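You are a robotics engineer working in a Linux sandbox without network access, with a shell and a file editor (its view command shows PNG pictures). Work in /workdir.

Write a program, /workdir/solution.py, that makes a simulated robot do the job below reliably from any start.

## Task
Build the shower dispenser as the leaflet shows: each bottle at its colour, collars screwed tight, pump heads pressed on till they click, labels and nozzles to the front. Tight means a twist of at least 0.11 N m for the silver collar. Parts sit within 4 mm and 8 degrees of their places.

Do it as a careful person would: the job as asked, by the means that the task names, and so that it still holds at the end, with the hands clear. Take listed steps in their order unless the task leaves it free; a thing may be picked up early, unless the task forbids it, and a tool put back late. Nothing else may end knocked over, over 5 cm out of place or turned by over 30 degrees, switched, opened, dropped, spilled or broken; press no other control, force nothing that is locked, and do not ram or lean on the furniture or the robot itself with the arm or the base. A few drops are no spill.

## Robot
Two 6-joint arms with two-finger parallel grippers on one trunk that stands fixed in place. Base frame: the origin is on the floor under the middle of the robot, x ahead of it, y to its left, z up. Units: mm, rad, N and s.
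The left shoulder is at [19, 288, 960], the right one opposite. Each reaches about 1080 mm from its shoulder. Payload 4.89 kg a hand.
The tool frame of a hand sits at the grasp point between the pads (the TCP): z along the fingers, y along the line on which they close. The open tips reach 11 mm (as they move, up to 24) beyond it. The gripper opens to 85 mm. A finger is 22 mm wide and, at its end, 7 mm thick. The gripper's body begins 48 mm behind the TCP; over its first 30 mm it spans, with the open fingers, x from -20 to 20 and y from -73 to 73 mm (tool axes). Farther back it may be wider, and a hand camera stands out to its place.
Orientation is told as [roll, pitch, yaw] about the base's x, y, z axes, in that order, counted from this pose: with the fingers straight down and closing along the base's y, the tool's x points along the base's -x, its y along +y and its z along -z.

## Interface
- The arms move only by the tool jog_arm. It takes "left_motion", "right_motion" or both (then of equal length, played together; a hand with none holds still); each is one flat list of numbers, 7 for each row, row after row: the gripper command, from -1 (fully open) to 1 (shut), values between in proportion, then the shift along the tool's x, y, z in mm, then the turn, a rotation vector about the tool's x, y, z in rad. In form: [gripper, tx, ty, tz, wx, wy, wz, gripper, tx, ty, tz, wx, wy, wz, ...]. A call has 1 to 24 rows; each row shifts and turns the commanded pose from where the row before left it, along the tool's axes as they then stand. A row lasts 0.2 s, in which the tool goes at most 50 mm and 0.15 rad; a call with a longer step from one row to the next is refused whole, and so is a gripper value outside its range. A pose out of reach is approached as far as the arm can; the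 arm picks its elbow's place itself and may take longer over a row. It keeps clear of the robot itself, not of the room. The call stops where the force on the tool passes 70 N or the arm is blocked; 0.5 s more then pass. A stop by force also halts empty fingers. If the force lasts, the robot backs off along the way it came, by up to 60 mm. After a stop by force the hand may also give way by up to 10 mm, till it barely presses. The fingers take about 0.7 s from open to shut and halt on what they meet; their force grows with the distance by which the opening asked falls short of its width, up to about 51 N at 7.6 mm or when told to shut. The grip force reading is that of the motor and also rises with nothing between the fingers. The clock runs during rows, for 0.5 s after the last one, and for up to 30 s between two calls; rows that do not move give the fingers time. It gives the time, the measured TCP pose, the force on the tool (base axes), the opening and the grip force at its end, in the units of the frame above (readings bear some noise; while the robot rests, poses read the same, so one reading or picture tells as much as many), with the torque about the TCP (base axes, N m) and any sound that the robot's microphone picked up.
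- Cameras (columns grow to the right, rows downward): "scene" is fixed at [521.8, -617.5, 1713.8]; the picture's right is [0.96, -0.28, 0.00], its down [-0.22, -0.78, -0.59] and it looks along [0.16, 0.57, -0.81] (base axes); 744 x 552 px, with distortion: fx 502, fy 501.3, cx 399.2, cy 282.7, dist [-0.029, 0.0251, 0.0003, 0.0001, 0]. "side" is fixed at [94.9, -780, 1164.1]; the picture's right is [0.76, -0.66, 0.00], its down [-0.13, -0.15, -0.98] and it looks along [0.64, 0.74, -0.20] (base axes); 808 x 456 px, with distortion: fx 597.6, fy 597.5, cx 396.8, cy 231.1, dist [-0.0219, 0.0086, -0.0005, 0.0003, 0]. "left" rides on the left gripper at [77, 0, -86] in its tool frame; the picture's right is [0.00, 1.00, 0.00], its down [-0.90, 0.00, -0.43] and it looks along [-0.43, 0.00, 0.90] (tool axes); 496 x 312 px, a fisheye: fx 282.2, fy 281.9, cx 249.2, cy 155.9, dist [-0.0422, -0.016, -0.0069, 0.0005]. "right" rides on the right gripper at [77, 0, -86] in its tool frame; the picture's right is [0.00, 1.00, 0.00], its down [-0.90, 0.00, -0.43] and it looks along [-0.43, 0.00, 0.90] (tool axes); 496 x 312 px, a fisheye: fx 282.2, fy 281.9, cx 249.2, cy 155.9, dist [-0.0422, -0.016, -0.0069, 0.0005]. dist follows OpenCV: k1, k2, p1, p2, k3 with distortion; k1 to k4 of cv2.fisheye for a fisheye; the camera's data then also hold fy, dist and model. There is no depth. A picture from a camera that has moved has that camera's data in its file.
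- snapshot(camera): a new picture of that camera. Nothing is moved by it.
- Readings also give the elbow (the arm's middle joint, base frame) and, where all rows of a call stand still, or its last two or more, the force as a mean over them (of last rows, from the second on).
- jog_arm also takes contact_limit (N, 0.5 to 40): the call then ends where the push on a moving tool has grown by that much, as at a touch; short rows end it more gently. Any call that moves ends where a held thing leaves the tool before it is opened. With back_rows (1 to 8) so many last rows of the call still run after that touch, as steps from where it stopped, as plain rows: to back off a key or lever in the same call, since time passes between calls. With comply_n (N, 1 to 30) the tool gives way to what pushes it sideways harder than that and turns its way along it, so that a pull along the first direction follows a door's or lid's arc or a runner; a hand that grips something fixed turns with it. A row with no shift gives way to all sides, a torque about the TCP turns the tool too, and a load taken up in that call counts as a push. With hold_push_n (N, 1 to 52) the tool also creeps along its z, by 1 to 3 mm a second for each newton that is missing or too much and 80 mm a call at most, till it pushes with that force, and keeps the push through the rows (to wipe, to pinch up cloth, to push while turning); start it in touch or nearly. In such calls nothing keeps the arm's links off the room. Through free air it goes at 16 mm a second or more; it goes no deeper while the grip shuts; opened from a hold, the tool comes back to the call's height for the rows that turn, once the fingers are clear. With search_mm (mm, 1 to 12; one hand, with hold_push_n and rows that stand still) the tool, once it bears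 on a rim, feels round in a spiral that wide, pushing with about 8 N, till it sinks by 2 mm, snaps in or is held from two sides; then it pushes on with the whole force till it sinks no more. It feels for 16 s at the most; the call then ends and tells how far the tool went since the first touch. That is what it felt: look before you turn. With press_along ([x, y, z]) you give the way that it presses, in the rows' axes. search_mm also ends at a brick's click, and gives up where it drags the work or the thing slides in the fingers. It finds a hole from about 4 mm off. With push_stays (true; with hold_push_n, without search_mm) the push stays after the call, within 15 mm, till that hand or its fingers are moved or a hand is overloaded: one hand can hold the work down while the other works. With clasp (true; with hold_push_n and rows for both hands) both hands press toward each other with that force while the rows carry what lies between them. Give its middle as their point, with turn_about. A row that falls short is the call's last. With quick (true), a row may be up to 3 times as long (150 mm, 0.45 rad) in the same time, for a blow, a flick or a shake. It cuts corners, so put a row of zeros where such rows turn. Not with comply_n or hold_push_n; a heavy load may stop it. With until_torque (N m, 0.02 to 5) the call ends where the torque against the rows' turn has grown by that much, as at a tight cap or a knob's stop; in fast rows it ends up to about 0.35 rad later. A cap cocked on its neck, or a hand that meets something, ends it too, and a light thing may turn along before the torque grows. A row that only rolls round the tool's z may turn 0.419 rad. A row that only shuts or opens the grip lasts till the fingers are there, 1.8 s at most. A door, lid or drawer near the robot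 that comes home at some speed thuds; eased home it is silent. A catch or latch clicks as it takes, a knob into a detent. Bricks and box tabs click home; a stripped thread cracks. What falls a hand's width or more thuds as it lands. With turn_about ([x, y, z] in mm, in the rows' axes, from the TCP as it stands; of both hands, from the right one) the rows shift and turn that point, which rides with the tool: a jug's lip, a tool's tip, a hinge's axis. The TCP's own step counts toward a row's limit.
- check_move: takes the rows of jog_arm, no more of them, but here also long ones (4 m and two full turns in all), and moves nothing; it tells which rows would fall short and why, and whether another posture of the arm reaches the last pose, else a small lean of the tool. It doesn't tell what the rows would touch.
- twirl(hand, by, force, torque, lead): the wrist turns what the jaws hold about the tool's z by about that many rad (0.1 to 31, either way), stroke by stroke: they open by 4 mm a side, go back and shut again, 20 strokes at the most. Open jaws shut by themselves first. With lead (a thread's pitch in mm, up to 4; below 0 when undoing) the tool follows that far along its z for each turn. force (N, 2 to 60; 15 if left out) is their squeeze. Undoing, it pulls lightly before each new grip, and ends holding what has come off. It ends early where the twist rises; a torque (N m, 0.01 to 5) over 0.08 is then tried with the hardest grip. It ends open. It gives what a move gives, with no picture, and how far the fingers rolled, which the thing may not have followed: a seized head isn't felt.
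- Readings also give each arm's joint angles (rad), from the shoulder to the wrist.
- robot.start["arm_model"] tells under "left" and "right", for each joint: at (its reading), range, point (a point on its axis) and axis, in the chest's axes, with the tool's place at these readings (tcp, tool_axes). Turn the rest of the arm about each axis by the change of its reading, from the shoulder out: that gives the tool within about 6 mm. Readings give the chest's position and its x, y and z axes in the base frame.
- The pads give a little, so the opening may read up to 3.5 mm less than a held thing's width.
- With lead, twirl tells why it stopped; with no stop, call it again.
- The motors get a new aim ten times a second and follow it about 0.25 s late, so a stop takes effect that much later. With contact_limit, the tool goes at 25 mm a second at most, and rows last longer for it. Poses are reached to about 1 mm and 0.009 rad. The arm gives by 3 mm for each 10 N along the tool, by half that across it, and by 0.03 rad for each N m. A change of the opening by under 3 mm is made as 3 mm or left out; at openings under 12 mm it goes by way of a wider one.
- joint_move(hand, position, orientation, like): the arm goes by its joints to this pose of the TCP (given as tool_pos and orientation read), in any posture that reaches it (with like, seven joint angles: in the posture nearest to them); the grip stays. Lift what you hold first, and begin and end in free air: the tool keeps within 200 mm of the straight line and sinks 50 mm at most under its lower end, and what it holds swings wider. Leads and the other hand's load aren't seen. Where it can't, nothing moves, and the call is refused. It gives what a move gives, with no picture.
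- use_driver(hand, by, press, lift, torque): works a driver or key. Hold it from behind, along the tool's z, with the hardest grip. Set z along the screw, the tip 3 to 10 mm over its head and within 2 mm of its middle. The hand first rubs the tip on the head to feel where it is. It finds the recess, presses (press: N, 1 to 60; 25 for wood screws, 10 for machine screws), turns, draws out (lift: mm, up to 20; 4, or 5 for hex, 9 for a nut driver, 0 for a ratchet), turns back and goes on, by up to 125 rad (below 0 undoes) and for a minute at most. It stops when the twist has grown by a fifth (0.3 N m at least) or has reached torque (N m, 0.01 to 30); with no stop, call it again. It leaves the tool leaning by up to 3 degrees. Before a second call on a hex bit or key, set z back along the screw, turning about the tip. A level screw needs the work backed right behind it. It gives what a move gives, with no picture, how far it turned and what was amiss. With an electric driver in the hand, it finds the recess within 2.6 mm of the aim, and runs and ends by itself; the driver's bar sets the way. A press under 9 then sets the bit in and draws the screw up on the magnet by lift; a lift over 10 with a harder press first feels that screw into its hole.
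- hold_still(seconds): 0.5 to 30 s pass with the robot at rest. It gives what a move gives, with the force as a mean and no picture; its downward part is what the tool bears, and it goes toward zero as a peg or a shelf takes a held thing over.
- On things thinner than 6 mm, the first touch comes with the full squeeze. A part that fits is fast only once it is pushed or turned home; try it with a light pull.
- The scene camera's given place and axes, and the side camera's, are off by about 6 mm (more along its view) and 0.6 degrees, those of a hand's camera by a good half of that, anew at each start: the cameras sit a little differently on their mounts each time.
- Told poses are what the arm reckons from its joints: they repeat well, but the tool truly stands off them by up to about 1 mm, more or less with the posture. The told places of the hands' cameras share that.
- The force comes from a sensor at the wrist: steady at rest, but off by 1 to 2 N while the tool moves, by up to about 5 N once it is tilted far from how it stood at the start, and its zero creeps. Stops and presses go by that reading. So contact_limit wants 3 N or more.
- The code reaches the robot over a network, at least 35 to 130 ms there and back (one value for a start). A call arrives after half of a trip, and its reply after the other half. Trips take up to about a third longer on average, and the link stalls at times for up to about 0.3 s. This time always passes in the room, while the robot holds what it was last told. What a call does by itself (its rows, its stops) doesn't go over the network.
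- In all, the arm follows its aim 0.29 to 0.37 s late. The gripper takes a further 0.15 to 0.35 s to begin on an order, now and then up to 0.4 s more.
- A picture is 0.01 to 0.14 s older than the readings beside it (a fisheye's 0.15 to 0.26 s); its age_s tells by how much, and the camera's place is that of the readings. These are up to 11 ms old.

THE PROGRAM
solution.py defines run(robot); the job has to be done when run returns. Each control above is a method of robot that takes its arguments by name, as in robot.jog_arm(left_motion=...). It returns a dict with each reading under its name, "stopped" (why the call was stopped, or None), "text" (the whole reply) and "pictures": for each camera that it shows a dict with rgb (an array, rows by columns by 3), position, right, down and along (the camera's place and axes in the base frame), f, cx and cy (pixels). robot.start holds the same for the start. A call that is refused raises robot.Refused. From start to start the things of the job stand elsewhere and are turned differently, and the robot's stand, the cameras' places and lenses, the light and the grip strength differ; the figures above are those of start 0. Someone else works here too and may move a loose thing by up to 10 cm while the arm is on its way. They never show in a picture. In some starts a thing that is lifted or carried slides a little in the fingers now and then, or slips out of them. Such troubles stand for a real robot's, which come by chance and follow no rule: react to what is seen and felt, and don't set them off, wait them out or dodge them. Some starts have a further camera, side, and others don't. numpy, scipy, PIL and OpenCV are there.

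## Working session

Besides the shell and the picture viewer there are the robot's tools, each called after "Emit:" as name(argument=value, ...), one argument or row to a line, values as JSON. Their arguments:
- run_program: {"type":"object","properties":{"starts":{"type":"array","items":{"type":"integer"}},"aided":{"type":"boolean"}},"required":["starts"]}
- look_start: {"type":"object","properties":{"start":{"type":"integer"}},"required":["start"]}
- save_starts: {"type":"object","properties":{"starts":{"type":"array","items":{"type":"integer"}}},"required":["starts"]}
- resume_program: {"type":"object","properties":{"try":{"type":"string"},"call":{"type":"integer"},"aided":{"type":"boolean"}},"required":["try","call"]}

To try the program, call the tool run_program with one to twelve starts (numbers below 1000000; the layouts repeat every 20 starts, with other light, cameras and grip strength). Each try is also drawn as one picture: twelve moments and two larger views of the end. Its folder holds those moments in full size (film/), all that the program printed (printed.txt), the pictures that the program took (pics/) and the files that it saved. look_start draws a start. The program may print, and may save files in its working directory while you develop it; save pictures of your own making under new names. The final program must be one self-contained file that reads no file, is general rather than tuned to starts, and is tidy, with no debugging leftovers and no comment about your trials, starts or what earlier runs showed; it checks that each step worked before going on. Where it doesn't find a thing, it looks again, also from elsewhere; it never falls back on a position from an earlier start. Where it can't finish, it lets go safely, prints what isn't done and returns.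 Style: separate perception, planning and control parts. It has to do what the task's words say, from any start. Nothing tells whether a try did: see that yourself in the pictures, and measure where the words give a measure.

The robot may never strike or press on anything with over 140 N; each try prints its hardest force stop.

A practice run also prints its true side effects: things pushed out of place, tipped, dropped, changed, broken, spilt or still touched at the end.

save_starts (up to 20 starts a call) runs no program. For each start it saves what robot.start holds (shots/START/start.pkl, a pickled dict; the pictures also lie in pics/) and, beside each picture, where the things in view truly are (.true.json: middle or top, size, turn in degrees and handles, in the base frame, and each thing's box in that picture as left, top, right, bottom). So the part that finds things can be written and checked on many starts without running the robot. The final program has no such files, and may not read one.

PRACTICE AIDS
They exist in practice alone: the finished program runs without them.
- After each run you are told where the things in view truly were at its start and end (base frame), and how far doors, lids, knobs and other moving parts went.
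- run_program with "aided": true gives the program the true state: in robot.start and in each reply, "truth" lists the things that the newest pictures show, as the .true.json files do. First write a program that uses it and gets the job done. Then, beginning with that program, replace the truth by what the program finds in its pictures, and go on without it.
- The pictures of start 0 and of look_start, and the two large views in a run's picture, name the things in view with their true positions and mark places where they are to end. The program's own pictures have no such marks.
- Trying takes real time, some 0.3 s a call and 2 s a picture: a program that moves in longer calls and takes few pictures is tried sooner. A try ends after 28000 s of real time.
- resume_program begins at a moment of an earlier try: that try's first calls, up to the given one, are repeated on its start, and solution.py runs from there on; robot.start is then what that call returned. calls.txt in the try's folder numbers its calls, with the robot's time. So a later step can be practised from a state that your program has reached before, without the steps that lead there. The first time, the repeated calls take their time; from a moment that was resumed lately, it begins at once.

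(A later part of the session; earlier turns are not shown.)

```bash
cd /workdir && cat build.sh && wc -l src/*.py dev/*.py && cat src/1_geometry.py
```

```text
#!/bin/sh
# ./build.sh [dev [extra files]] -> solution.py
cd /workdir; cat src/[1-5]*.py > solution.py
if [ "$1" = dev ]; then shift; cat dev/harness.py "$@" >> solution.py; fi
python -c "import ast;ast.parse(open('solution.py').read())" && wc -l solution.py
   290 src/1_geometry.py
   390 src/2_perception.py
   163 src/3_planning.py
   256 src/4_control.py
   367 src/5_job.py
    62 dev/cal.py
    29 dev/e1.py
    69 dev/e2.py
    29 dev/e3.py
   110 dev/e4.py
    70 dev/harness.py
    47 dev/lib.py
    16 dev/mont.py
    41 dev/off.py
  1939 total
"""Assembles the three-bottle shower dispenser with two arms and their hand cameras.

Lengths are in mm, angles in rad, forces in N. A pose is a 4 x 4 matrix in the base frame.
A part's frame sits in the middle of its foot, with z up and its front toward -y.
"""
from collections import namedtuple
from functools import lru_cache, partial
from itertools import permutations, product

import cv2
import numpy as np
from scipy.optimize import least_squares
from scipy.spatial import ConvexHull
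from scipy.spatial.transform import Rotation


class Trouble(Exception):
    """A step could not be done."""


# ======================================================================================
# Geometry
# ======================================================================================

EX, EY, EZ = np.eye(3)
FINGERS_DOWN = np.diag([-1.0, 1.0, -1.0, 1.0])


def wrap(angle):
    return (angle + np.pi) % (2 * np.pi) - np.pi


def unit(vectors):
    return vectors / (np.linalg.norm(vectors, axis=-1, keepdims=True) + 1e-12)


def frame(position=(0, 0, 0), turn=(0, 0, 0)):
    """The pose at a position, turned by a rotation vector."""
    pose = np.eye(4)
    pose[:3, :3] = Rotation.from_rotvec(turn).as_matrix()
    pose[:3, 3] = position
    return pose


def upright(x, y, z, yaw=0.0):
    return frame((x, y, z), yaw * EZ)


def tool_pose(position, yaw=0.0, pitch=0.0):
    """A tool pose: fingers down, leaning by pitch toward the heading yaw."""
    return frame(position, yaw * EZ) @ frame(turn=-pitch * EY) @ FINGERS_DOWN


def place(pose, points):
    return np.asarray(points, float) @ pose[:3, :3].T + pose[:3, 3]


def inverse(pose):
    return np.linalg.inv(pose)


def shifted(pose, shift):
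    return frame(shift) @ pose


def at_height(pose, z):
    return shifted(pose, (z - pose[2, 3]) * EZ)


def heading(pose):
    """Yaw of a part; of a tool, the yaw that tool_pose takes."""
    return np.arctan2(-pose[0, 1], pose[1, 1])


def tilt(pose):
    return np.arccos(np.clip(pose[2, 2], -1, 1))


def turn_between(a, b):
    """The rotation vector, in the axes of a, that takes a to b."""
    return Rotation.from_matrix(a[:3, :3].T @ b[:3, :3]).as_rotvec()


def apart(a, b):
    """Level distance between two poses."""
    return np.linalg.norm(a[:2, 3] - b[:2, 3])


def outline(half_x, half_y, radius, centre=(0, 0), spacing=2.0):
    """Evenly spaced points, anticlockwise, round a rectangle with rounded corners."""
    arcs = []
    for quarter, (sx, sy) in enumerate(((1, 1), (-1, 1), (-1, -1), (1, -1))):
        a = (quarter + np.linspace(0, 1, 13)) * np.pi / 2
        arcs.append(np.c_[sx * (half_x - radius) + radius * np.cos(a),
                          sy * (half_y - radius) + radius * np.sin(a)])
    path = np.vstack(arcs + [arcs[0][:1]])
    run = np.r_[0, np.cumsum(np.linalg.norm(np.diff(path, axis=0), axis=1))]
    at = np.linspace(0, run[-1], max(24, int(run[-1] / spacing)), endpoint=False)
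    return np.c_[np.interp(at, run, path[:, 0]), np.interp(at, run, path[:, 1])] + centre


def circle(radius, centre=(0, 0)):
    return outline(radius, radius, radius, centre, spacing=1.5)


class Rim:
    """A level closed edge. Round a hole, the material lies outside of it."""

    def __init__(self, ring, z, hole=False):
        self.ring, self.z = ring, z
        self.points = np.c_[ring, np.full(len(ring), float(z))]
        self.along = unit(np.roll(self.points, -1, 0) - np.roll(self.points, 1, 0))
        self.outward = np.cross(self.along, EZ) * (-1 if hole else 1)

    def edges(self, eye):
        """Its points with their directions along and outward; none if it faces away from eye."""
        count = len(self.points) if eye[2] > self.z else 0
        return self.points[:count], self.along[:count], self.outward[:count]


class Solid:
    """The convex hull of some points."""

    def __init__(self, points):
        self.points = np.asarray(points, float)
        self.centre = self.points.mean(0)
        self.planes = np.unique(ConvexHull(self.points).equations.round(3), axis=0)

    def distance(self, origin, rays):
        """How far each ray runs before it enters; infinite where it misses."""
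        speed = rays @ self.planes[:, :3].T
        crossing = -(self.planes[:, :3] @ origin + self.planes[:, 3]) / np.where(speed == 0, 1e-9, speed)
        enters = np.where(speed < 0, crossing, 0).max(1)
        leaves = np.where(speed >= 0, crossing, np.inf).min(1)
        return np.where(enters < leaves, enters, np.inf)

    def gap(self, points):
        """About how far each point lies outside; below zero inside."""
        return (points @ self.planes[:, :3].T + self.planes[:, 3]).max(1)


class Prism(Solid):
    """An outline drawn up from one height to another."""

    def __init__(self, ring, low, high):
        self.low, self.high = Rim(ring, low), Rim(ring, high)
        super().__init__(np.vstack([self.low.points, self.high.points]))
        self.skin = np.vstack([Rim(ring, z).points[::2] for z in np.linspace(low, high, 2 + int((high - low) / 15))])

    def contours(self, eye):
        """Points and directions of the edges that may bound it as seen from eye."""
        ring = self.low.ring
        facing = np.sum((eye - self.low.points) * self.low.outward, axis=1) > 0
        points, along = [self.low.points, self.high.points], [self.low.along, self.high.along]
        heights = np.arange(self.low.z + 1, self.high.z, 2.0)
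        for i in np.flatnonzero(facing != np.roll(facing, 1)):
            points.append(np.c_[np.tile((ring[i - 1] + ring[i]) / 2, (len(heights), 1)), heights])
            along.append(np.tile(EZ, (len(heights), 1)))
        return np.vstack(points), np.vstack(along)


def hit_distance(solids, pose, origin, rays):
    """How far each ray runs before it meets one of the solids at this pose."""
    origin, rays = place(inverse(pose), origin), rays @ pose[:3, :3]
    return np.min([solid.distance(origin, rays) for solid in solids], axis=0)


class Silhouette:
    """The boundary of some prisms against what lies behind them."""

    def __init__(self, prisms):
        self.prisms = prisms

    def edges(self, eye):
        """Its points as seen from eye, with their directions along and outward."""
        pieces = []
        for prism in self.prisms:
            points, along = prism.contours(eye)
            outward = unit(np.cross(points - eye, along))
            outward *= np.sign(np.sum(outward * (points - prism.centre), axis=1))[:, None]
            bounds = np.isinf(hit_distance(self.prisms, np.eye(4), eye, unit(points + 0.4 * outward - eye)))
            pieces.append((points[bounds], along[bounds], outward[bounds]))
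        return tuple(np.vstack(piece) for piece in zip(*pieces))


# ======================================================================================
# The gripper
# ======================================================================================

FULLY_OPEN = 85.0
PALM = [Prism(circle(38), -150, -75), Prism(circle(46), -290, -150), Prism(outline(32, 20, 4, (66, 0)), -125, -72)]


def tip_reach(opening):
    """How far the finger tips stand beyond the TCP; they swing on 57 mm links."""
    return 57.0 * np.sqrt(1 - (opening / 114.0 - 0.096) ** 2) - 32.7


@lru_cache(maxsize=None)
def finger_solids(opening):
    """Both fingers in the tool frame, at a whole number of mm of opening."""
    half, tip = opening / 2, tip_reach(opening)
    pad = [(x, half + y, z) for x in (-11.5, 11.5) for y, z in ((0, tip), (7.5, tip), (0, tip - 40), (16, tip - 24))]
    link = [(x * w, half + y, tip - z) for x in (-1, 1)
            for w, y, z in ((14, 6, 17), (14, 18, 24), (19, 36, 42), (19, 3, 42), (20, 75 - half, 70), (20, -half, 70))]
    return [Solid(np.array(points) * (1, side, 1)) for side in (-1, 1) for points in (pad, link)]


# ======================================================================================
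# The parts: their sizes and looks
# ======================================================================================

# What sets a thing off in a picture. mix: weights of red, green and blue for each channel;
# signed: the thing is higher in it than what surrounds it; floor: values under this share
# of the brightness are cut off; strong: the contrast per pixel of a clear edge.
Cue = namedtuple("Cue", "mix signed floor strong")

BRIGHT = Cue(((1 / 3, 1 / 3, 1 / 3),), True, None, 0.04)
BLACK = Cue(((-0.15, -0.15, -0.15), (-1, 0, 1)), True, None, 0.06)
WOOD = Cue(((1, 0, -1),), True, None, 0.05)
NOT_WOOD = Cue(((-1, 0, 1),), True, None, 0.05)
ANY_EDGE = Cue(((1 / 3, 1 / 3, 1 / 3), (1, 0, -1), (-0.5, 1, -0.5)), False, None, 0.08)
COLOURS = {"green": Cue(((-1, 1, 0),), True, 0.0, 0.1),
           "purple": Cue(((0, -1, 1),), True, 0.0, 0.1),
           "orange": Cue(((1, -1.2, 0),), True, 0.1, 0.08)}

PITCH = 60.0
BOARD_HEIGHT, CADDY_HEIGHT, POCKET_FLOOR = 8.0, 38.0, 10.0
SHOULDER, NECK_TOP = 85.0, 106.0
PLATE_THICKNESS, RAIL_HEIGHT = 5.0, 9.0
PUMP_FLANGE, PUMP_TOP = 90.5, 114.5
COLLAR_HEIGHT, HEAD_HEIGHT = 18.0, 20.0
HOLDER_TOP, PUMP_IN_HOLDER = 80.0, 10.5
BOARD_COLUMNS, HOLDER_ROW, COLLAR_ROW, HEAD_ROW = (-80.0, 0.0, 80.0), 62.0, 5.0, -55.0
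THREAD_LEAD, THREAD_ANGLE = 2.65, 18.6
COLLAR_SEAT, HEAD_SEAT, HEAD_TRAVEL = 93.0, 120.0, 8.0  # the seats count from the bottle's foot

# solids: its body. marks: pairs of edges and the cue that shows them. top: the marks by which
# the next part is aimed at it. period: the turn after which it looks the same, 0 if it is round.
# width: between the pads. hold: how high above its foot the finger tips take it. grips: the
# tool's headings against its own, each with a cost. falls: the turns by which it may lie fallen.
Kind = namedtuple("Kind", "name solids marks top period width hold grips falls",
                  defaults=((), np.pi, 0.0, 0.0, ((0.0, 0), (np.pi, 0)), ()))

_board = [Prism(outline(135, 85, 1, spacing=6), 0, BOARD_HEIGHT)]
_stands = [Prism(circle(radius, (x, row)), BOARD_HEIGHT, top) for x in BOARD_COLUMNS
           for radius, row, top in ((7.3, HOLDER_ROW, HOLDER_TOP), (8.5, COLLAR_ROW, 12), (3.5, HEAD_ROW, 12))]
_caddy = [Prism(outline(97.5, 36, 1, spacing=4), 0, CADDY_HEIGHT)]
_pockets = [Rim(outline(23.7, 23.7, 8, (k * PITCH, 0), 3), CADDY_HEIGHT, hole=True) for k in (-1, 0, 1)]
_bottle = [Prism(outline(21.9, 21.9, 7), 3, SHOULDER - 2), Prism(circle(10), SHOULDER - 2, NECK_TOP)]
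_mouth = (Rim(circle(8), NECK_TOP, hole=True), BRIGHT)
_plate = [Prism(outline(90, 20, 0.5, spacing=3), 0, PLATE_THICKNESS)]
_plate_holes = [Rim(circle(12, (k * PITCH, 0)), PLATE_THICKNESS, hole=True) for k in (-1, 0, 1)]
_pump = [Prism(circle(2.3), 0, 68), Prism(circle(6.4), 68, PUMP_FLANGE),
         Prism(circle(10.4), PUMP_FLANGE, PUMP_FLANGE + 2), Prism(circle(6), PUMP_FLANGE + 2, PUMP_TOP - 10),
         Prism(circle(4.5), PUMP_TOP - 10, PUMP_TOP)]
_collar = [Prism(circle(15.8), 0, COLLAR_HEIGHT - 0.5)]
_collar_top = [Rim(circle(15.2), COLLAR_HEIGHT), Rim(circle(6.6), COLLAR_HEIGHT, hole=True)]
_head = [Prism(circle(10.3), 0, 10), Prism(circle(11.3), 10, HEAD_HEIGHT - 1.5),
         Prism(outline(3.5, 13.5, 1, (0, -21), 1.5), 13, 19)]
_quarter = np.pi / 2

BOARD = Kind("board", [], [(Silhouette(_board), WOOD)])
PUMP_BOARD = BOARD._replace(solids=_stands)
CADDY = Kind("caddy", _caddy, [(rim, BRIGHT) for rim in [_caddy[0].high] + _pockets], width=72.0, hold=14.5)
BOTTLES = {colour: Kind(colour + " bottle", _bottle, [(Silhouette(_bottle), cue), _mouth], [_mouth],
                        period=_quarter, width=45.0, hold=62.0, falls=[_quarter * EX])
           for colour, cue in COLOURS.items()}
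PLATE = Kind("lock plate", _plate, [(edges, ANY_EDGE) for edges in [Silhouette(_plate)] + _plate_holes],
             width=40.0, hold=-1.4)
PUMP = Kind("pump", _pump, [(Silhouette(_pump), ANY_EDGE)], [(Silhouette(_pump[2:]), BRIGHT)],
            period=0, width=12.0, hold=95.0, grips=[(_quarter, 0)], falls=[1.49 * EX])
COLLAR = Kind("collar", _collar, [(rim, NOT_WOOD) for rim in _collar_top], [(rim, ANY_EDGE) for rim in _collar_top],
              period=0, width=32.0, hold=2.7, grips=[(_quarter, 0)], falls=[_quarter * EX, np.pi * EX])
HEAD = Kind("pump head", _head, [(Silhouette(_head), BLACK)], period=2 * np.pi, width=22.6, hold=3.0,
            grips=[(side * _quarter + skew, 10 * abs(skew) + 4 * (side < 0))
                   for side in (1, -1) for skew in (0, -0.3, 0.3)],
            falls=[_quarter * EY, -_quarter * EY, np.pi * EY])


def skin(kind, pose):
    """Points all over a part."""
    return place(pose, np.vstack([solid.skin for solid in kind.solids]))


def resting(kind, pose, surface):
    """The pose moved up or down till the part lies on the surface."""
    if tilt(pose) < 1e-6:
        return at_height(pose, surface)
    return shifted(pose, (surface - skin(kind, pose)[:, 2].min()) * EZ)
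```

```bash
cd /workdir && cat src/2_perception.py
```

```text
# ======================================================================================
# Perception: cameras
# ======================================================================================

class Camera:
    """A fisheye hand camera: its lens, its mount on the tool and its colour cast."""

    def __init__(self, picture, tool):
        self.focal = np.array([picture["f"], picture["fy"]])
        self.centre = np.array([picture["cx"], picture["cy"]])
        self.bend = np.r_[np.asarray(picture["dist"])[3::-1], 1.0]
        told = frame(picture["position"])
        axes = np.array([picture["right"], picture["down"], picture["along"]]).T
        told[:3, :3] = Rotation.from_matrix(axes).as_matrix()
        self.told_mount = self.mount = inverse(tool) @ told
        self.gains = np.ones(3, np.float32)

    def correct_mount(self, error):
        self.mount = self.told_mount @ frame(error[:3], error[3:6])

    def pixels(self, points):
        off_axis = np.hypot(points[..., 0], points[..., 1]) + 1e-9
        angle = np.minimum(np.arctan2(off_axis, points[..., 2]), 1.35)
        radius = angle * np.polyval(self.bend, angle ** 2)
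        return points[..., :2] * (radius / off_axis)[..., None] * self.focal + self.centre

    def rays(self, pixels):
        flat = (pixels - self.centre) / self.focal
        radius = angle = np.linalg.norm(flat, axis=-1) + 1e-9
        for _ in range(8):
            angle = radius / np.polyval(self.bend, angle ** 2)
        return np.concatenate([flat * (np.sin(angle) / radius)[..., None], np.cos(angle)[..., None]], -1)


def sample(image, pixels):
    """The image's values at an array of pixel positions."""
    at = np.asarray(pixels, np.float32).reshape(len(pixels), -1, 2)
    values = cv2.remap(image, at[..., 0], at[..., 1], cv2.INTER_LINEAR, borderMode=cv2.BORDER_REPLICATE)
    return values.reshape(np.shape(pixels)[:-1] + image.shape[2:])


def blur(image, sigma):
    return cv2.GaussianBlur(image, (0, 0), sigma).reshape(image.shape)


class View:
    """One picture of a hand camera, with the tool pose and finger opening that go with it."""

    def __init__(self, camera, rgb, tool, opening, held=None):
        self.camera, self.raw, self.tool, self.opening = camera, rgb, tool, opening
        self.blockers = [(finger_solids(int(round(max(opening, 0)))), tool)] + ([held] if held else [])
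        self._clear, self._slopes = None, {}

    def unladen(self):
        """The same view, with the held part not counted as being in the way."""
        return View(self.camera, self.raw, self.tool, self.opening)

    @property
    def pose(self):
        return self.tool @ self.camera.mount

    @property
    def eye(self):
        return self.pose[:3, 3]

    @property
    def rgb(self):
        return self.raw.astype(np.float32) * self.camera.gains

    def project(self, points):
        return self.camera.pixels(place(inverse(self.pose), points))

    def rays(self, pixels):
        return self.camera.rays(pixels) @ self.pose[:3, :3].T

    def on_level(self, pixels, z):
        rays = self.rays(pixels)
        return self.eye + rays * ((z - self.eye[2]) / rays[..., 2])[..., None]

    def in_picture(self, pixels, margin=5):
        height, width = self.raw.shape[:2]
        inside = np.all((pixels > margin) & (pixels < (width - 1 - margin, height - 1 - margin)), axis=-1)
        return inside & (np.linalg.norm(pixels - self.camera.centre, axis=-1) < 0.94 * self.camera.focal[0])

    def free_run(self, rays, blockers=()):
        """How far each ray runs before it meets the hand or one of the blockers."""
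        return np.min([hit_distance(*blocker, self.eye, rays) for blocker in self.blockers + list(blockers)], axis=0)

    def clear(self, points):
        """Which points of the room are in the picture and not behind the hand."""
        if self._clear is None:
            height, width = self.raw.shape[:2]
            coarse = np.stack(np.meshgrid(np.arange(0, width, 4.0), np.arange(0, height, 4.0)), -1)
            free = np.isinf(self.free_run(self.rays(coarse.reshape(-1, 2))))
            self._clear = cv2.erode(free.reshape(coarse.shape[:2]).astype(np.float32), np.ones((3, 3)))
        pixels = self.project(points)
        return self.in_picture(pixels) & (sample(self._clear, pixels / 4) > 0.9)

    def slopes(self, cue):
        """The cue's slopes along the columns and rows, as a share of the brightness there."""
        if cue not in self._slopes:
            self._slopes[cue] = contrast_slopes(self.rgb, cue, 0.8)
        return self._slopes[cue]


def level_grid(centre, half, step, z):
    """Points on a level; x grows with the rows and y with the columns."""
    x, y = np.meshgrid(centre[0] + np.arange(-half[0], half[0] + step / 2, step),
                       centre[1] + np.arange(-half[1], half[1] + step / 2, step), indexing="ij")
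    return np.stack([x, y, np.full_like(x, z)], -1)


def top_view(view, grid):
    """The picture laid out on a grid, and where that holds anything."""
    return sample(view.rgb, view.project(grid)), view.clear(grid)


# ======================================================================================
# Perception: the counter's height and the cameras' mounts, from the grain of the stone
# ======================================================================================

def grain(view, grid):
    rgb, seen = top_view(view, grid)
    light = np.log(rgb.mean(-1) + 20)
    return np.clip(blur(light, 1.0) - blur(light, 4.0), -0.12, 0.12) * seen, seen


def match_grain(views, grid, slack, half=14):
    """Patches that two views share, as rows of (view, view, pixel in the first, pixel in the second)."""
    def peak(before, top, after):
        return (before - after) / (2 * (before - 2 * top + after) - 1e-9)

    maps, matches, wide = [grain(view, grid) for view in views], [], half + slack
    for i, (first, seen_first) in enumerate(maps):
        for j, (second, seen_second) in enumerate(maps[:i]):
            shared = cv2.erode((seen_first & seen_second).astype(np.uint8), np.ones((2 * wide + 1,) * 2), borderValue=0)
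            for row, col in 2 * half * np.argwhere(shared[::2 * half, ::2 * half]):
                patch = first[row - half:row + half + 1, col - half:col + half + 1]
                if np.median(np.abs(patch)) < 0.01:
                    continue
                score = cv2.matchTemplate(second[row - wide:row + wide + 1, col - wide:col + wide + 1], patch,
                                          cv2.TM_CCOEFF_NORMED)
                r, c = np.unravel_index(score.argmax(), score.shape)
                if score[r, c] > 0.6 and 0 < min(r, c) and max(r, c) < 2 * slack:
                    shift = (r - slack + peak(*score[r - 1:r + 2, c]), c - slack + peak(*score[r, c - 1:c + 2]), 0)
                    matches.append([i, j, *views[i].project(grid[row, col]), *views[j].project(grid[row, col] + shift)])
    return np.array(matches).reshape(-1, 6)


def calibrate(views, centre, counter):
    """Sets the mount and colour gains of the views' camera; gives the counter's height, or None."""
    camera, state = views[0].camera, np.r_[np.zeros(6), counter]

    def misfit(guess):
        camera.correct_mount(guess)
        gaps = np.zeros((len(matches), 3))
        for index, view in enumerate(views):
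            first, second = matches[:, 0] == index, matches[:, 1] == index
            gaps[first] += view.on_level(matches[first, 2:4], guess[6])
            gaps[second] -= view.on_level(matches[second, 4:6], guess[6])
        return np.r_[gaps[:, :2].ravel(), guess[:3] / 30, guess[3:6] * 10]

    camera.correct_mount(state)
    for slack, scales in ((18, (4, 1.5, 0.4)), (5, (1, 0.4)), (3, (0.3,))):
        matches = match_grain(views, level_grid(centre, (200, 220), 1.0, state[6]), slack)
        if len(matches) < 40:
            return None
        for scale in scales:
            state = least_squares(misfit, state, loss="cauchy", f_scale=scale, x_scale=[1, 1, 1] + [0.005] * 3 + [1]).x
        spread = np.median(np.abs(misfit(state)))
    stone = np.vstack([sample(blur(view.raw.astype(np.float32), 3), matches[matches[:, 0] == index, 2:4])
                       for index, view in enumerate(views) if np.any(matches[:, 0] == index)])
    camera.gains = np.median(stone.mean(1, keepdims=True) / stone, axis=0).astype(np.float32)
    return state[6] if spread < 0.6 else None


# ======================================================================================
# Perception: fitting a shape to the edges in pictures
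# ======================================================================================

Fit = namedtuple("Fit", "pose support edges")


def cue_values(rgb, cue):
    values = rgb @ np.array(cue.mix, np.float32).T
    return values if cue.floor is None else np.maximum(values - cue.floor * rgb.mean(-1, keepdims=True), 0)


def contrast_slopes(rgb, cue, sigma):
    values, light = blur(cue_values(rgb, cue), sigma), blur(rgb.mean(-1, keepdims=True), 3.0) + 15
    return np.gradient(values, axis=1) / light, np.gradient(values, axis=0) / light


def visible_edges(view, edges, pose, blockers=()):
    """The edge points that the view can show, and their outward directions in the picture."""
    eye = place(inverse(pose), view.eye)
    points, along, outward = edges.edges(eye)
    pixels = view.project(place(pose, points))
    normals = unit(view.project(place(pose, points + 0.1 * along)) - pixels)[:, ::-1] * (1, -1)
    normals *= np.sign(np.sum(normals * (view.project(place(pose, points + 0.1 * outward)) - pixels), axis=1))[:, None]
    rays = view.rays(np.vstack([pixels - 3 * normals, pixels + 3 * normals]))
    free = view.free_run(rays, blockers).reshape(2, -1).min(0) > np.linalg.norm(points - eye, axis=1) - 4
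    keep = view.in_picture(pixels) & free
    return points[keep], normals[keep]


def edge_profiles(view, cue, pixels, normals, offsets):
    """How strong an edge lies at each offset along each normal, in units of a clear edge."""
    across = normals[:, ::-1] * (1, -1)
    at = (pixels[:, None, None] + offsets[None, :, None, None] * normals[:, None, None]
          + np.array([-1.5, 0, 1.5])[None, None, :, None] * across[:, None, None])
    by_column, by_row = (sample(slope, at).mean(2) for slope in view.slopes(cue))
    fall = -(by_column * normals[:, :1, None] + by_row * normals[:, 1:, None])
    return np.linalg.norm(np.maximum(fall, 0) if cue.signed else fall, axis=-1) / cue.strong


def freedoms(shifts=(), turns=(), about=(0, 0, 0)):
    """Ways in which a pose may be off, each as long as its likely size, and the point it turns about."""
    ways = [np.r_[shift, 0, 0, 0] for shift in shifts] + [np.r_[0, 0, 0, turn] for turn in turns]
    return np.array(ways).T, np.asarray(about, float)


SLIDES = freedoms([10 * EX, 10 * EY])
SLIDES_AND_TURNS = freedoms([10 * EX, 10 * EY], [0.3 * EZ])


def fit_marks(views, marks, pose, free=SLIDES_AND_TURNS, reach=4.0, blockers=()):
    """Moves a pose, by up to about reach, till the marks lie on the edges in the pictures.

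    The fit's support is the share of the marks' visible points that found their edge.
    """
    ways, about = free
    pivot = place(pose, about)

    def moved(amounts):
        twist = ways @ amounts[:-1]
        return frame(pivot + twist[:3], twist[3:]) @ frame(-pivot) @ pose

    state = np.zeros(ways.shape[1] + 1)  # the last entry is how much wider blur makes the thing look
    steps = 0.01 * np.eye(len(state))
    scale = max(view.camera.focal[0] / np.linalg.norm(view.eye - pivot) for view in views)
    for radius in (max(reach * scale, 3), max(reach * scale / 2, 3), 3):
        offsets = np.arange(-np.ceil(radius) - 1, np.ceil(radius) + 1.1, 0.5)
        profiles, effects = [], []
        for view, (edges, cue) in product(views, marks):
            points, normals = visible_edges(view, edges, moved(state), blockers)
            if len(points):
                pixels = view.project(place(moved(state), points))
                profiles.append(edge_profiles(view, cue, pixels, normals, offsets))
                effects.append(np.c_[np.transpose([
                    np.sum((view.project(place(moved(state + step), points)) - pixels) * normals, axis=1) / 0.01
                    for step in steps[:-1]]), np.full(len(points), 0.15)])
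        if sum(map(len, profiles)) < 12:
            return Fit(pose, 0.0, 0)
        state, agree = settle_on_edges(np.vstack(profiles), offsets, np.vstack(effects), state, radius)
    return Fit(moved(state), agree.mean(), len(agree))


def settle_on_edges(profiles, offsets, effects, state, radius):
    """Lets every edge point pull toward a peak of its profile, ever more narrowly."""
    before, middle, after = profiles[:, :-2], profiles[:, 1:-1], profiles[:, 2:]
    strength = np.where((middle >= before) & (middle > after), middle / (middle + 0.7), 0)
    peaks = offsets[1:-1] + 0.25 * (before - after) / np.minimum(before - 2 * middle + after, -1e-6)
    rows, start = np.arange(len(profiles)), state * np.r_[np.ones(len(state) - 1), 0]
    for sigma in np.geomspace(radius / 1.5, 0.7, 7):
        expected = effects @ (state - start)
        pull = strength * np.exp(-0.5 * ((peaks - expected[:, None]) / sigma) ** 2)
        best = pull.argmax(1)
        weight = pull[rows, best]
        state = np.linalg.solve((effects.T * weight) @ effects + np.eye(len(state)),
                                (effects.T * weight) @ (peaks[rows, best] + effects @ start))
    return state, np.minimum(weight / 0.5, 1)


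# ======================================================================================
# Perception: searching for things, and reading tags and labels
# ======================================================================================

def edge_map(views, cue, grid):
    """The edges on a level as complex numbers, at twice their angle if the cue has no sign."""
    total, sightings = 0, 0
    for view in views:
        rgb, seen = top_view(view, grid)
        by_column, by_row = contrast_slopes(rgb, cue, 1.0)
        slope = np.sum((by_row + 1j * by_column) ** (1 if cue.signed else 2), axis=-1)
        size = np.abs(slope) ** (1 if cue.signed else 0.5)
        total = total + seen * slope / (np.abs(slope) + 1e-9) * size / (size + cue.strong)
        sightings = sightings + seen
    total = total / np.maximum(sightings, 1)
    return blur(np.stack([total.real, total.imag], -1).astype(np.float32), 0.8)


def plan_layers(marks, rest):
    """The marks as seen from straight above, in layers of (cue, height, points, inward directions)."""
    eye, layers = place(inverse(rest), 1e4 * EZ), []
    for edges, cue in marks:
        points, _, outward = edges.edges(eye)
        points, inward = place(rest, points), -outward @ rest[:3, :3].T
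        bands = np.round((points[:, 2] - points[:, 2].min(initial=1e4)) / 25)
        for band in np.unique(bands):
            inside = bands == band
            layers.append((cue, points[inside, 2].mean(), points[inside] @ (1, 1j, 0), inward[inside] @ (1, 1j, 0)))
    return layers


def rough_places(views, marks, rest, period, centre, half, count):
    """The poses near centre, turned from rest about the vertical, where the marks best match the pictures."""
    layers = plan_layers(marks, rest)
    radius = max(np.abs(points).max() for _, _, points, _ in layers)
    step = np.clip(radius / 40, 1.5, 4)
    size, yaws = int(radius / step) + 2, np.arange(0, period or 1e-6, 2.5 * step / radius)
    scores, maps = 0, {}
    for cue, z, points, inward in layers:
        grid = level_grid(centre, np.add(half, radius), step, round(z))
        if (cue, round(z)) not in maps:
            maps[cue, round(z)] = edge_map(views, cue, grid)
        layer_scores = []
        for turn in np.exp(1j * yaws):
            stencil, cells = np.zeros((2 * size + 1,) * 2, complex), np.round(points * turn / step) + size * (1 + 1j)
            np.add.at(stencil, (cells.real.astype(int), cells.imag.astype(int)), (inward * turn) ** (1 if cue.signed else 2))
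            layer_scores.append(sum(cv2.filter2D(maps[cue, round(z)][..., i], -1, part, borderType=cv2.BORDER_CONSTANT)
                                    for i, part in enumerate((stencil.real, stencil.imag))))
        scores = scores + np.array(layer_scores)
    score, best_yaw, poses = scores.max(0), scores.argmax(0), []
    for _ in range(count):
        row, col = np.unravel_index(score.argmax(), score.shape)
        poses.append(upright(*grid[row, col, :2], 0, yaws[best_yaw[row, col]]) @ rest)
        cv2.circle(score, (int(col), int(row)), max(size // 2, 3), -1e9, -1)
    return poses


def find_board(views, centre, half, heights):
    """The wooden board near centre; its known size tells on which of the heights it lies."""
    free = freedoms([10 * EX, 10 * EY, 20 * EZ], [0.3 * EZ])
    fits = [fit_marks(views, BOARD.marks, pose, free, reach=14)
            for z in heights for pose in rough_places(views, BOARD.marks, upright(0, 0, z), np.pi, centre, half, 1)]
    best = fit_marks(views, BOARD.marks, max(fits, key=lambda fit: fit.support * np.sqrt(fit.edges)).pose, free)
    facing_robot = best.pose @ upright(0, 0, 0, np.pi * (best.pose[0, 1] < 0))
    return facing_robot if best.support > 0.55 else None


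def colouring(view, cue, points):
    """From 0 to 1, how clearly each point shows the cue's colour."""
    rgb = sample(view.rgb, view.project(points))
    return np.clip(cue_values(rgb, cue)[..., 0] / (rgb.mean(-1) + 15) / (2 * cue.strong), 0, 1)


def front_patch(view, pose, xs, y, zs, blockers=()):
    """Points on a part's front that the view shows, and how many pixels they stand for."""
    points = place(pose, [(x, y, z) for x in np.linspace(*xs, 7) for z in np.linspace(*zs, 7)])
    distance, rays = np.linalg.norm(points - view.eye, axis=1), unit(points - view.eye)
    facing = rays @ pose[:3, 1]
    seen = (facing > 0.12) & view.clear(points) & (view.free_run(rays, blockers) > distance)
    pixels = np.ptp(xs) * np.ptp(zs) * np.mean(seen * facing * (view.camera.focal[0] / distance) ** 2)
    return points[seen], pixels


def read_tags(views, caddy):
    """The colours of the tags on the caddy's front, from its -x end on; None if it shows none."""
    shown, weight = np.zeros((3, len(COLOURS))), np.full((3, 1), 1e-6)
    for view, pocket in product(views, range(3)):
        middle = (pocket - 1) * PITCH
        points, pixels = front_patch(view, caddy, (middle - 20, middle + 20), -36, (12, 28))
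        if pixels > 0:
            shown[pocket] += [pixels * colouring(view, cue, points).mean() for cue in COLOURS.values()]
            weight[pocket] += pixels
    shown /= weight
    order = max(permutations(range(len(COLOURS))), key=lambda colours: shown[range(3), colours].sum())
    return [list(COLOURS)[i] for i in order] if np.sort(shown[range(3), order])[1] > 0.3 else None


def face_label(views, kind, pose, blockers):
    """The bottle's pose turned so that its label is its front; None if the views don't tell."""
    cue, faces, paleness = kind.marks[0][1], [pose @ upright(0, 0, 0, k * np.pi / 2) for k in range(4)], {}
    for index, face in enumerate(faces):
        label, weight = 0.0, 0.0
        for view in views:
            points, pixels = front_patch(view, face, (-11, 11), -22.5, (45, 70), blockers)
            if pixels > 0:
                label, weight = label + pixels * (1 - colouring(view, cue, points).mean()), weight + pixels
        if weight > 90:
            paleness[index] = label / weight
    palest = max(paleness, key=paleness.get, default=None)
    if palest is not None and paleness[palest] > 0.6:
        return faces[palest]
    if len(paleness) == 3 and paleness[palest] < 0.35:
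        return faces[6 - sum(paleness)]
    return None
```

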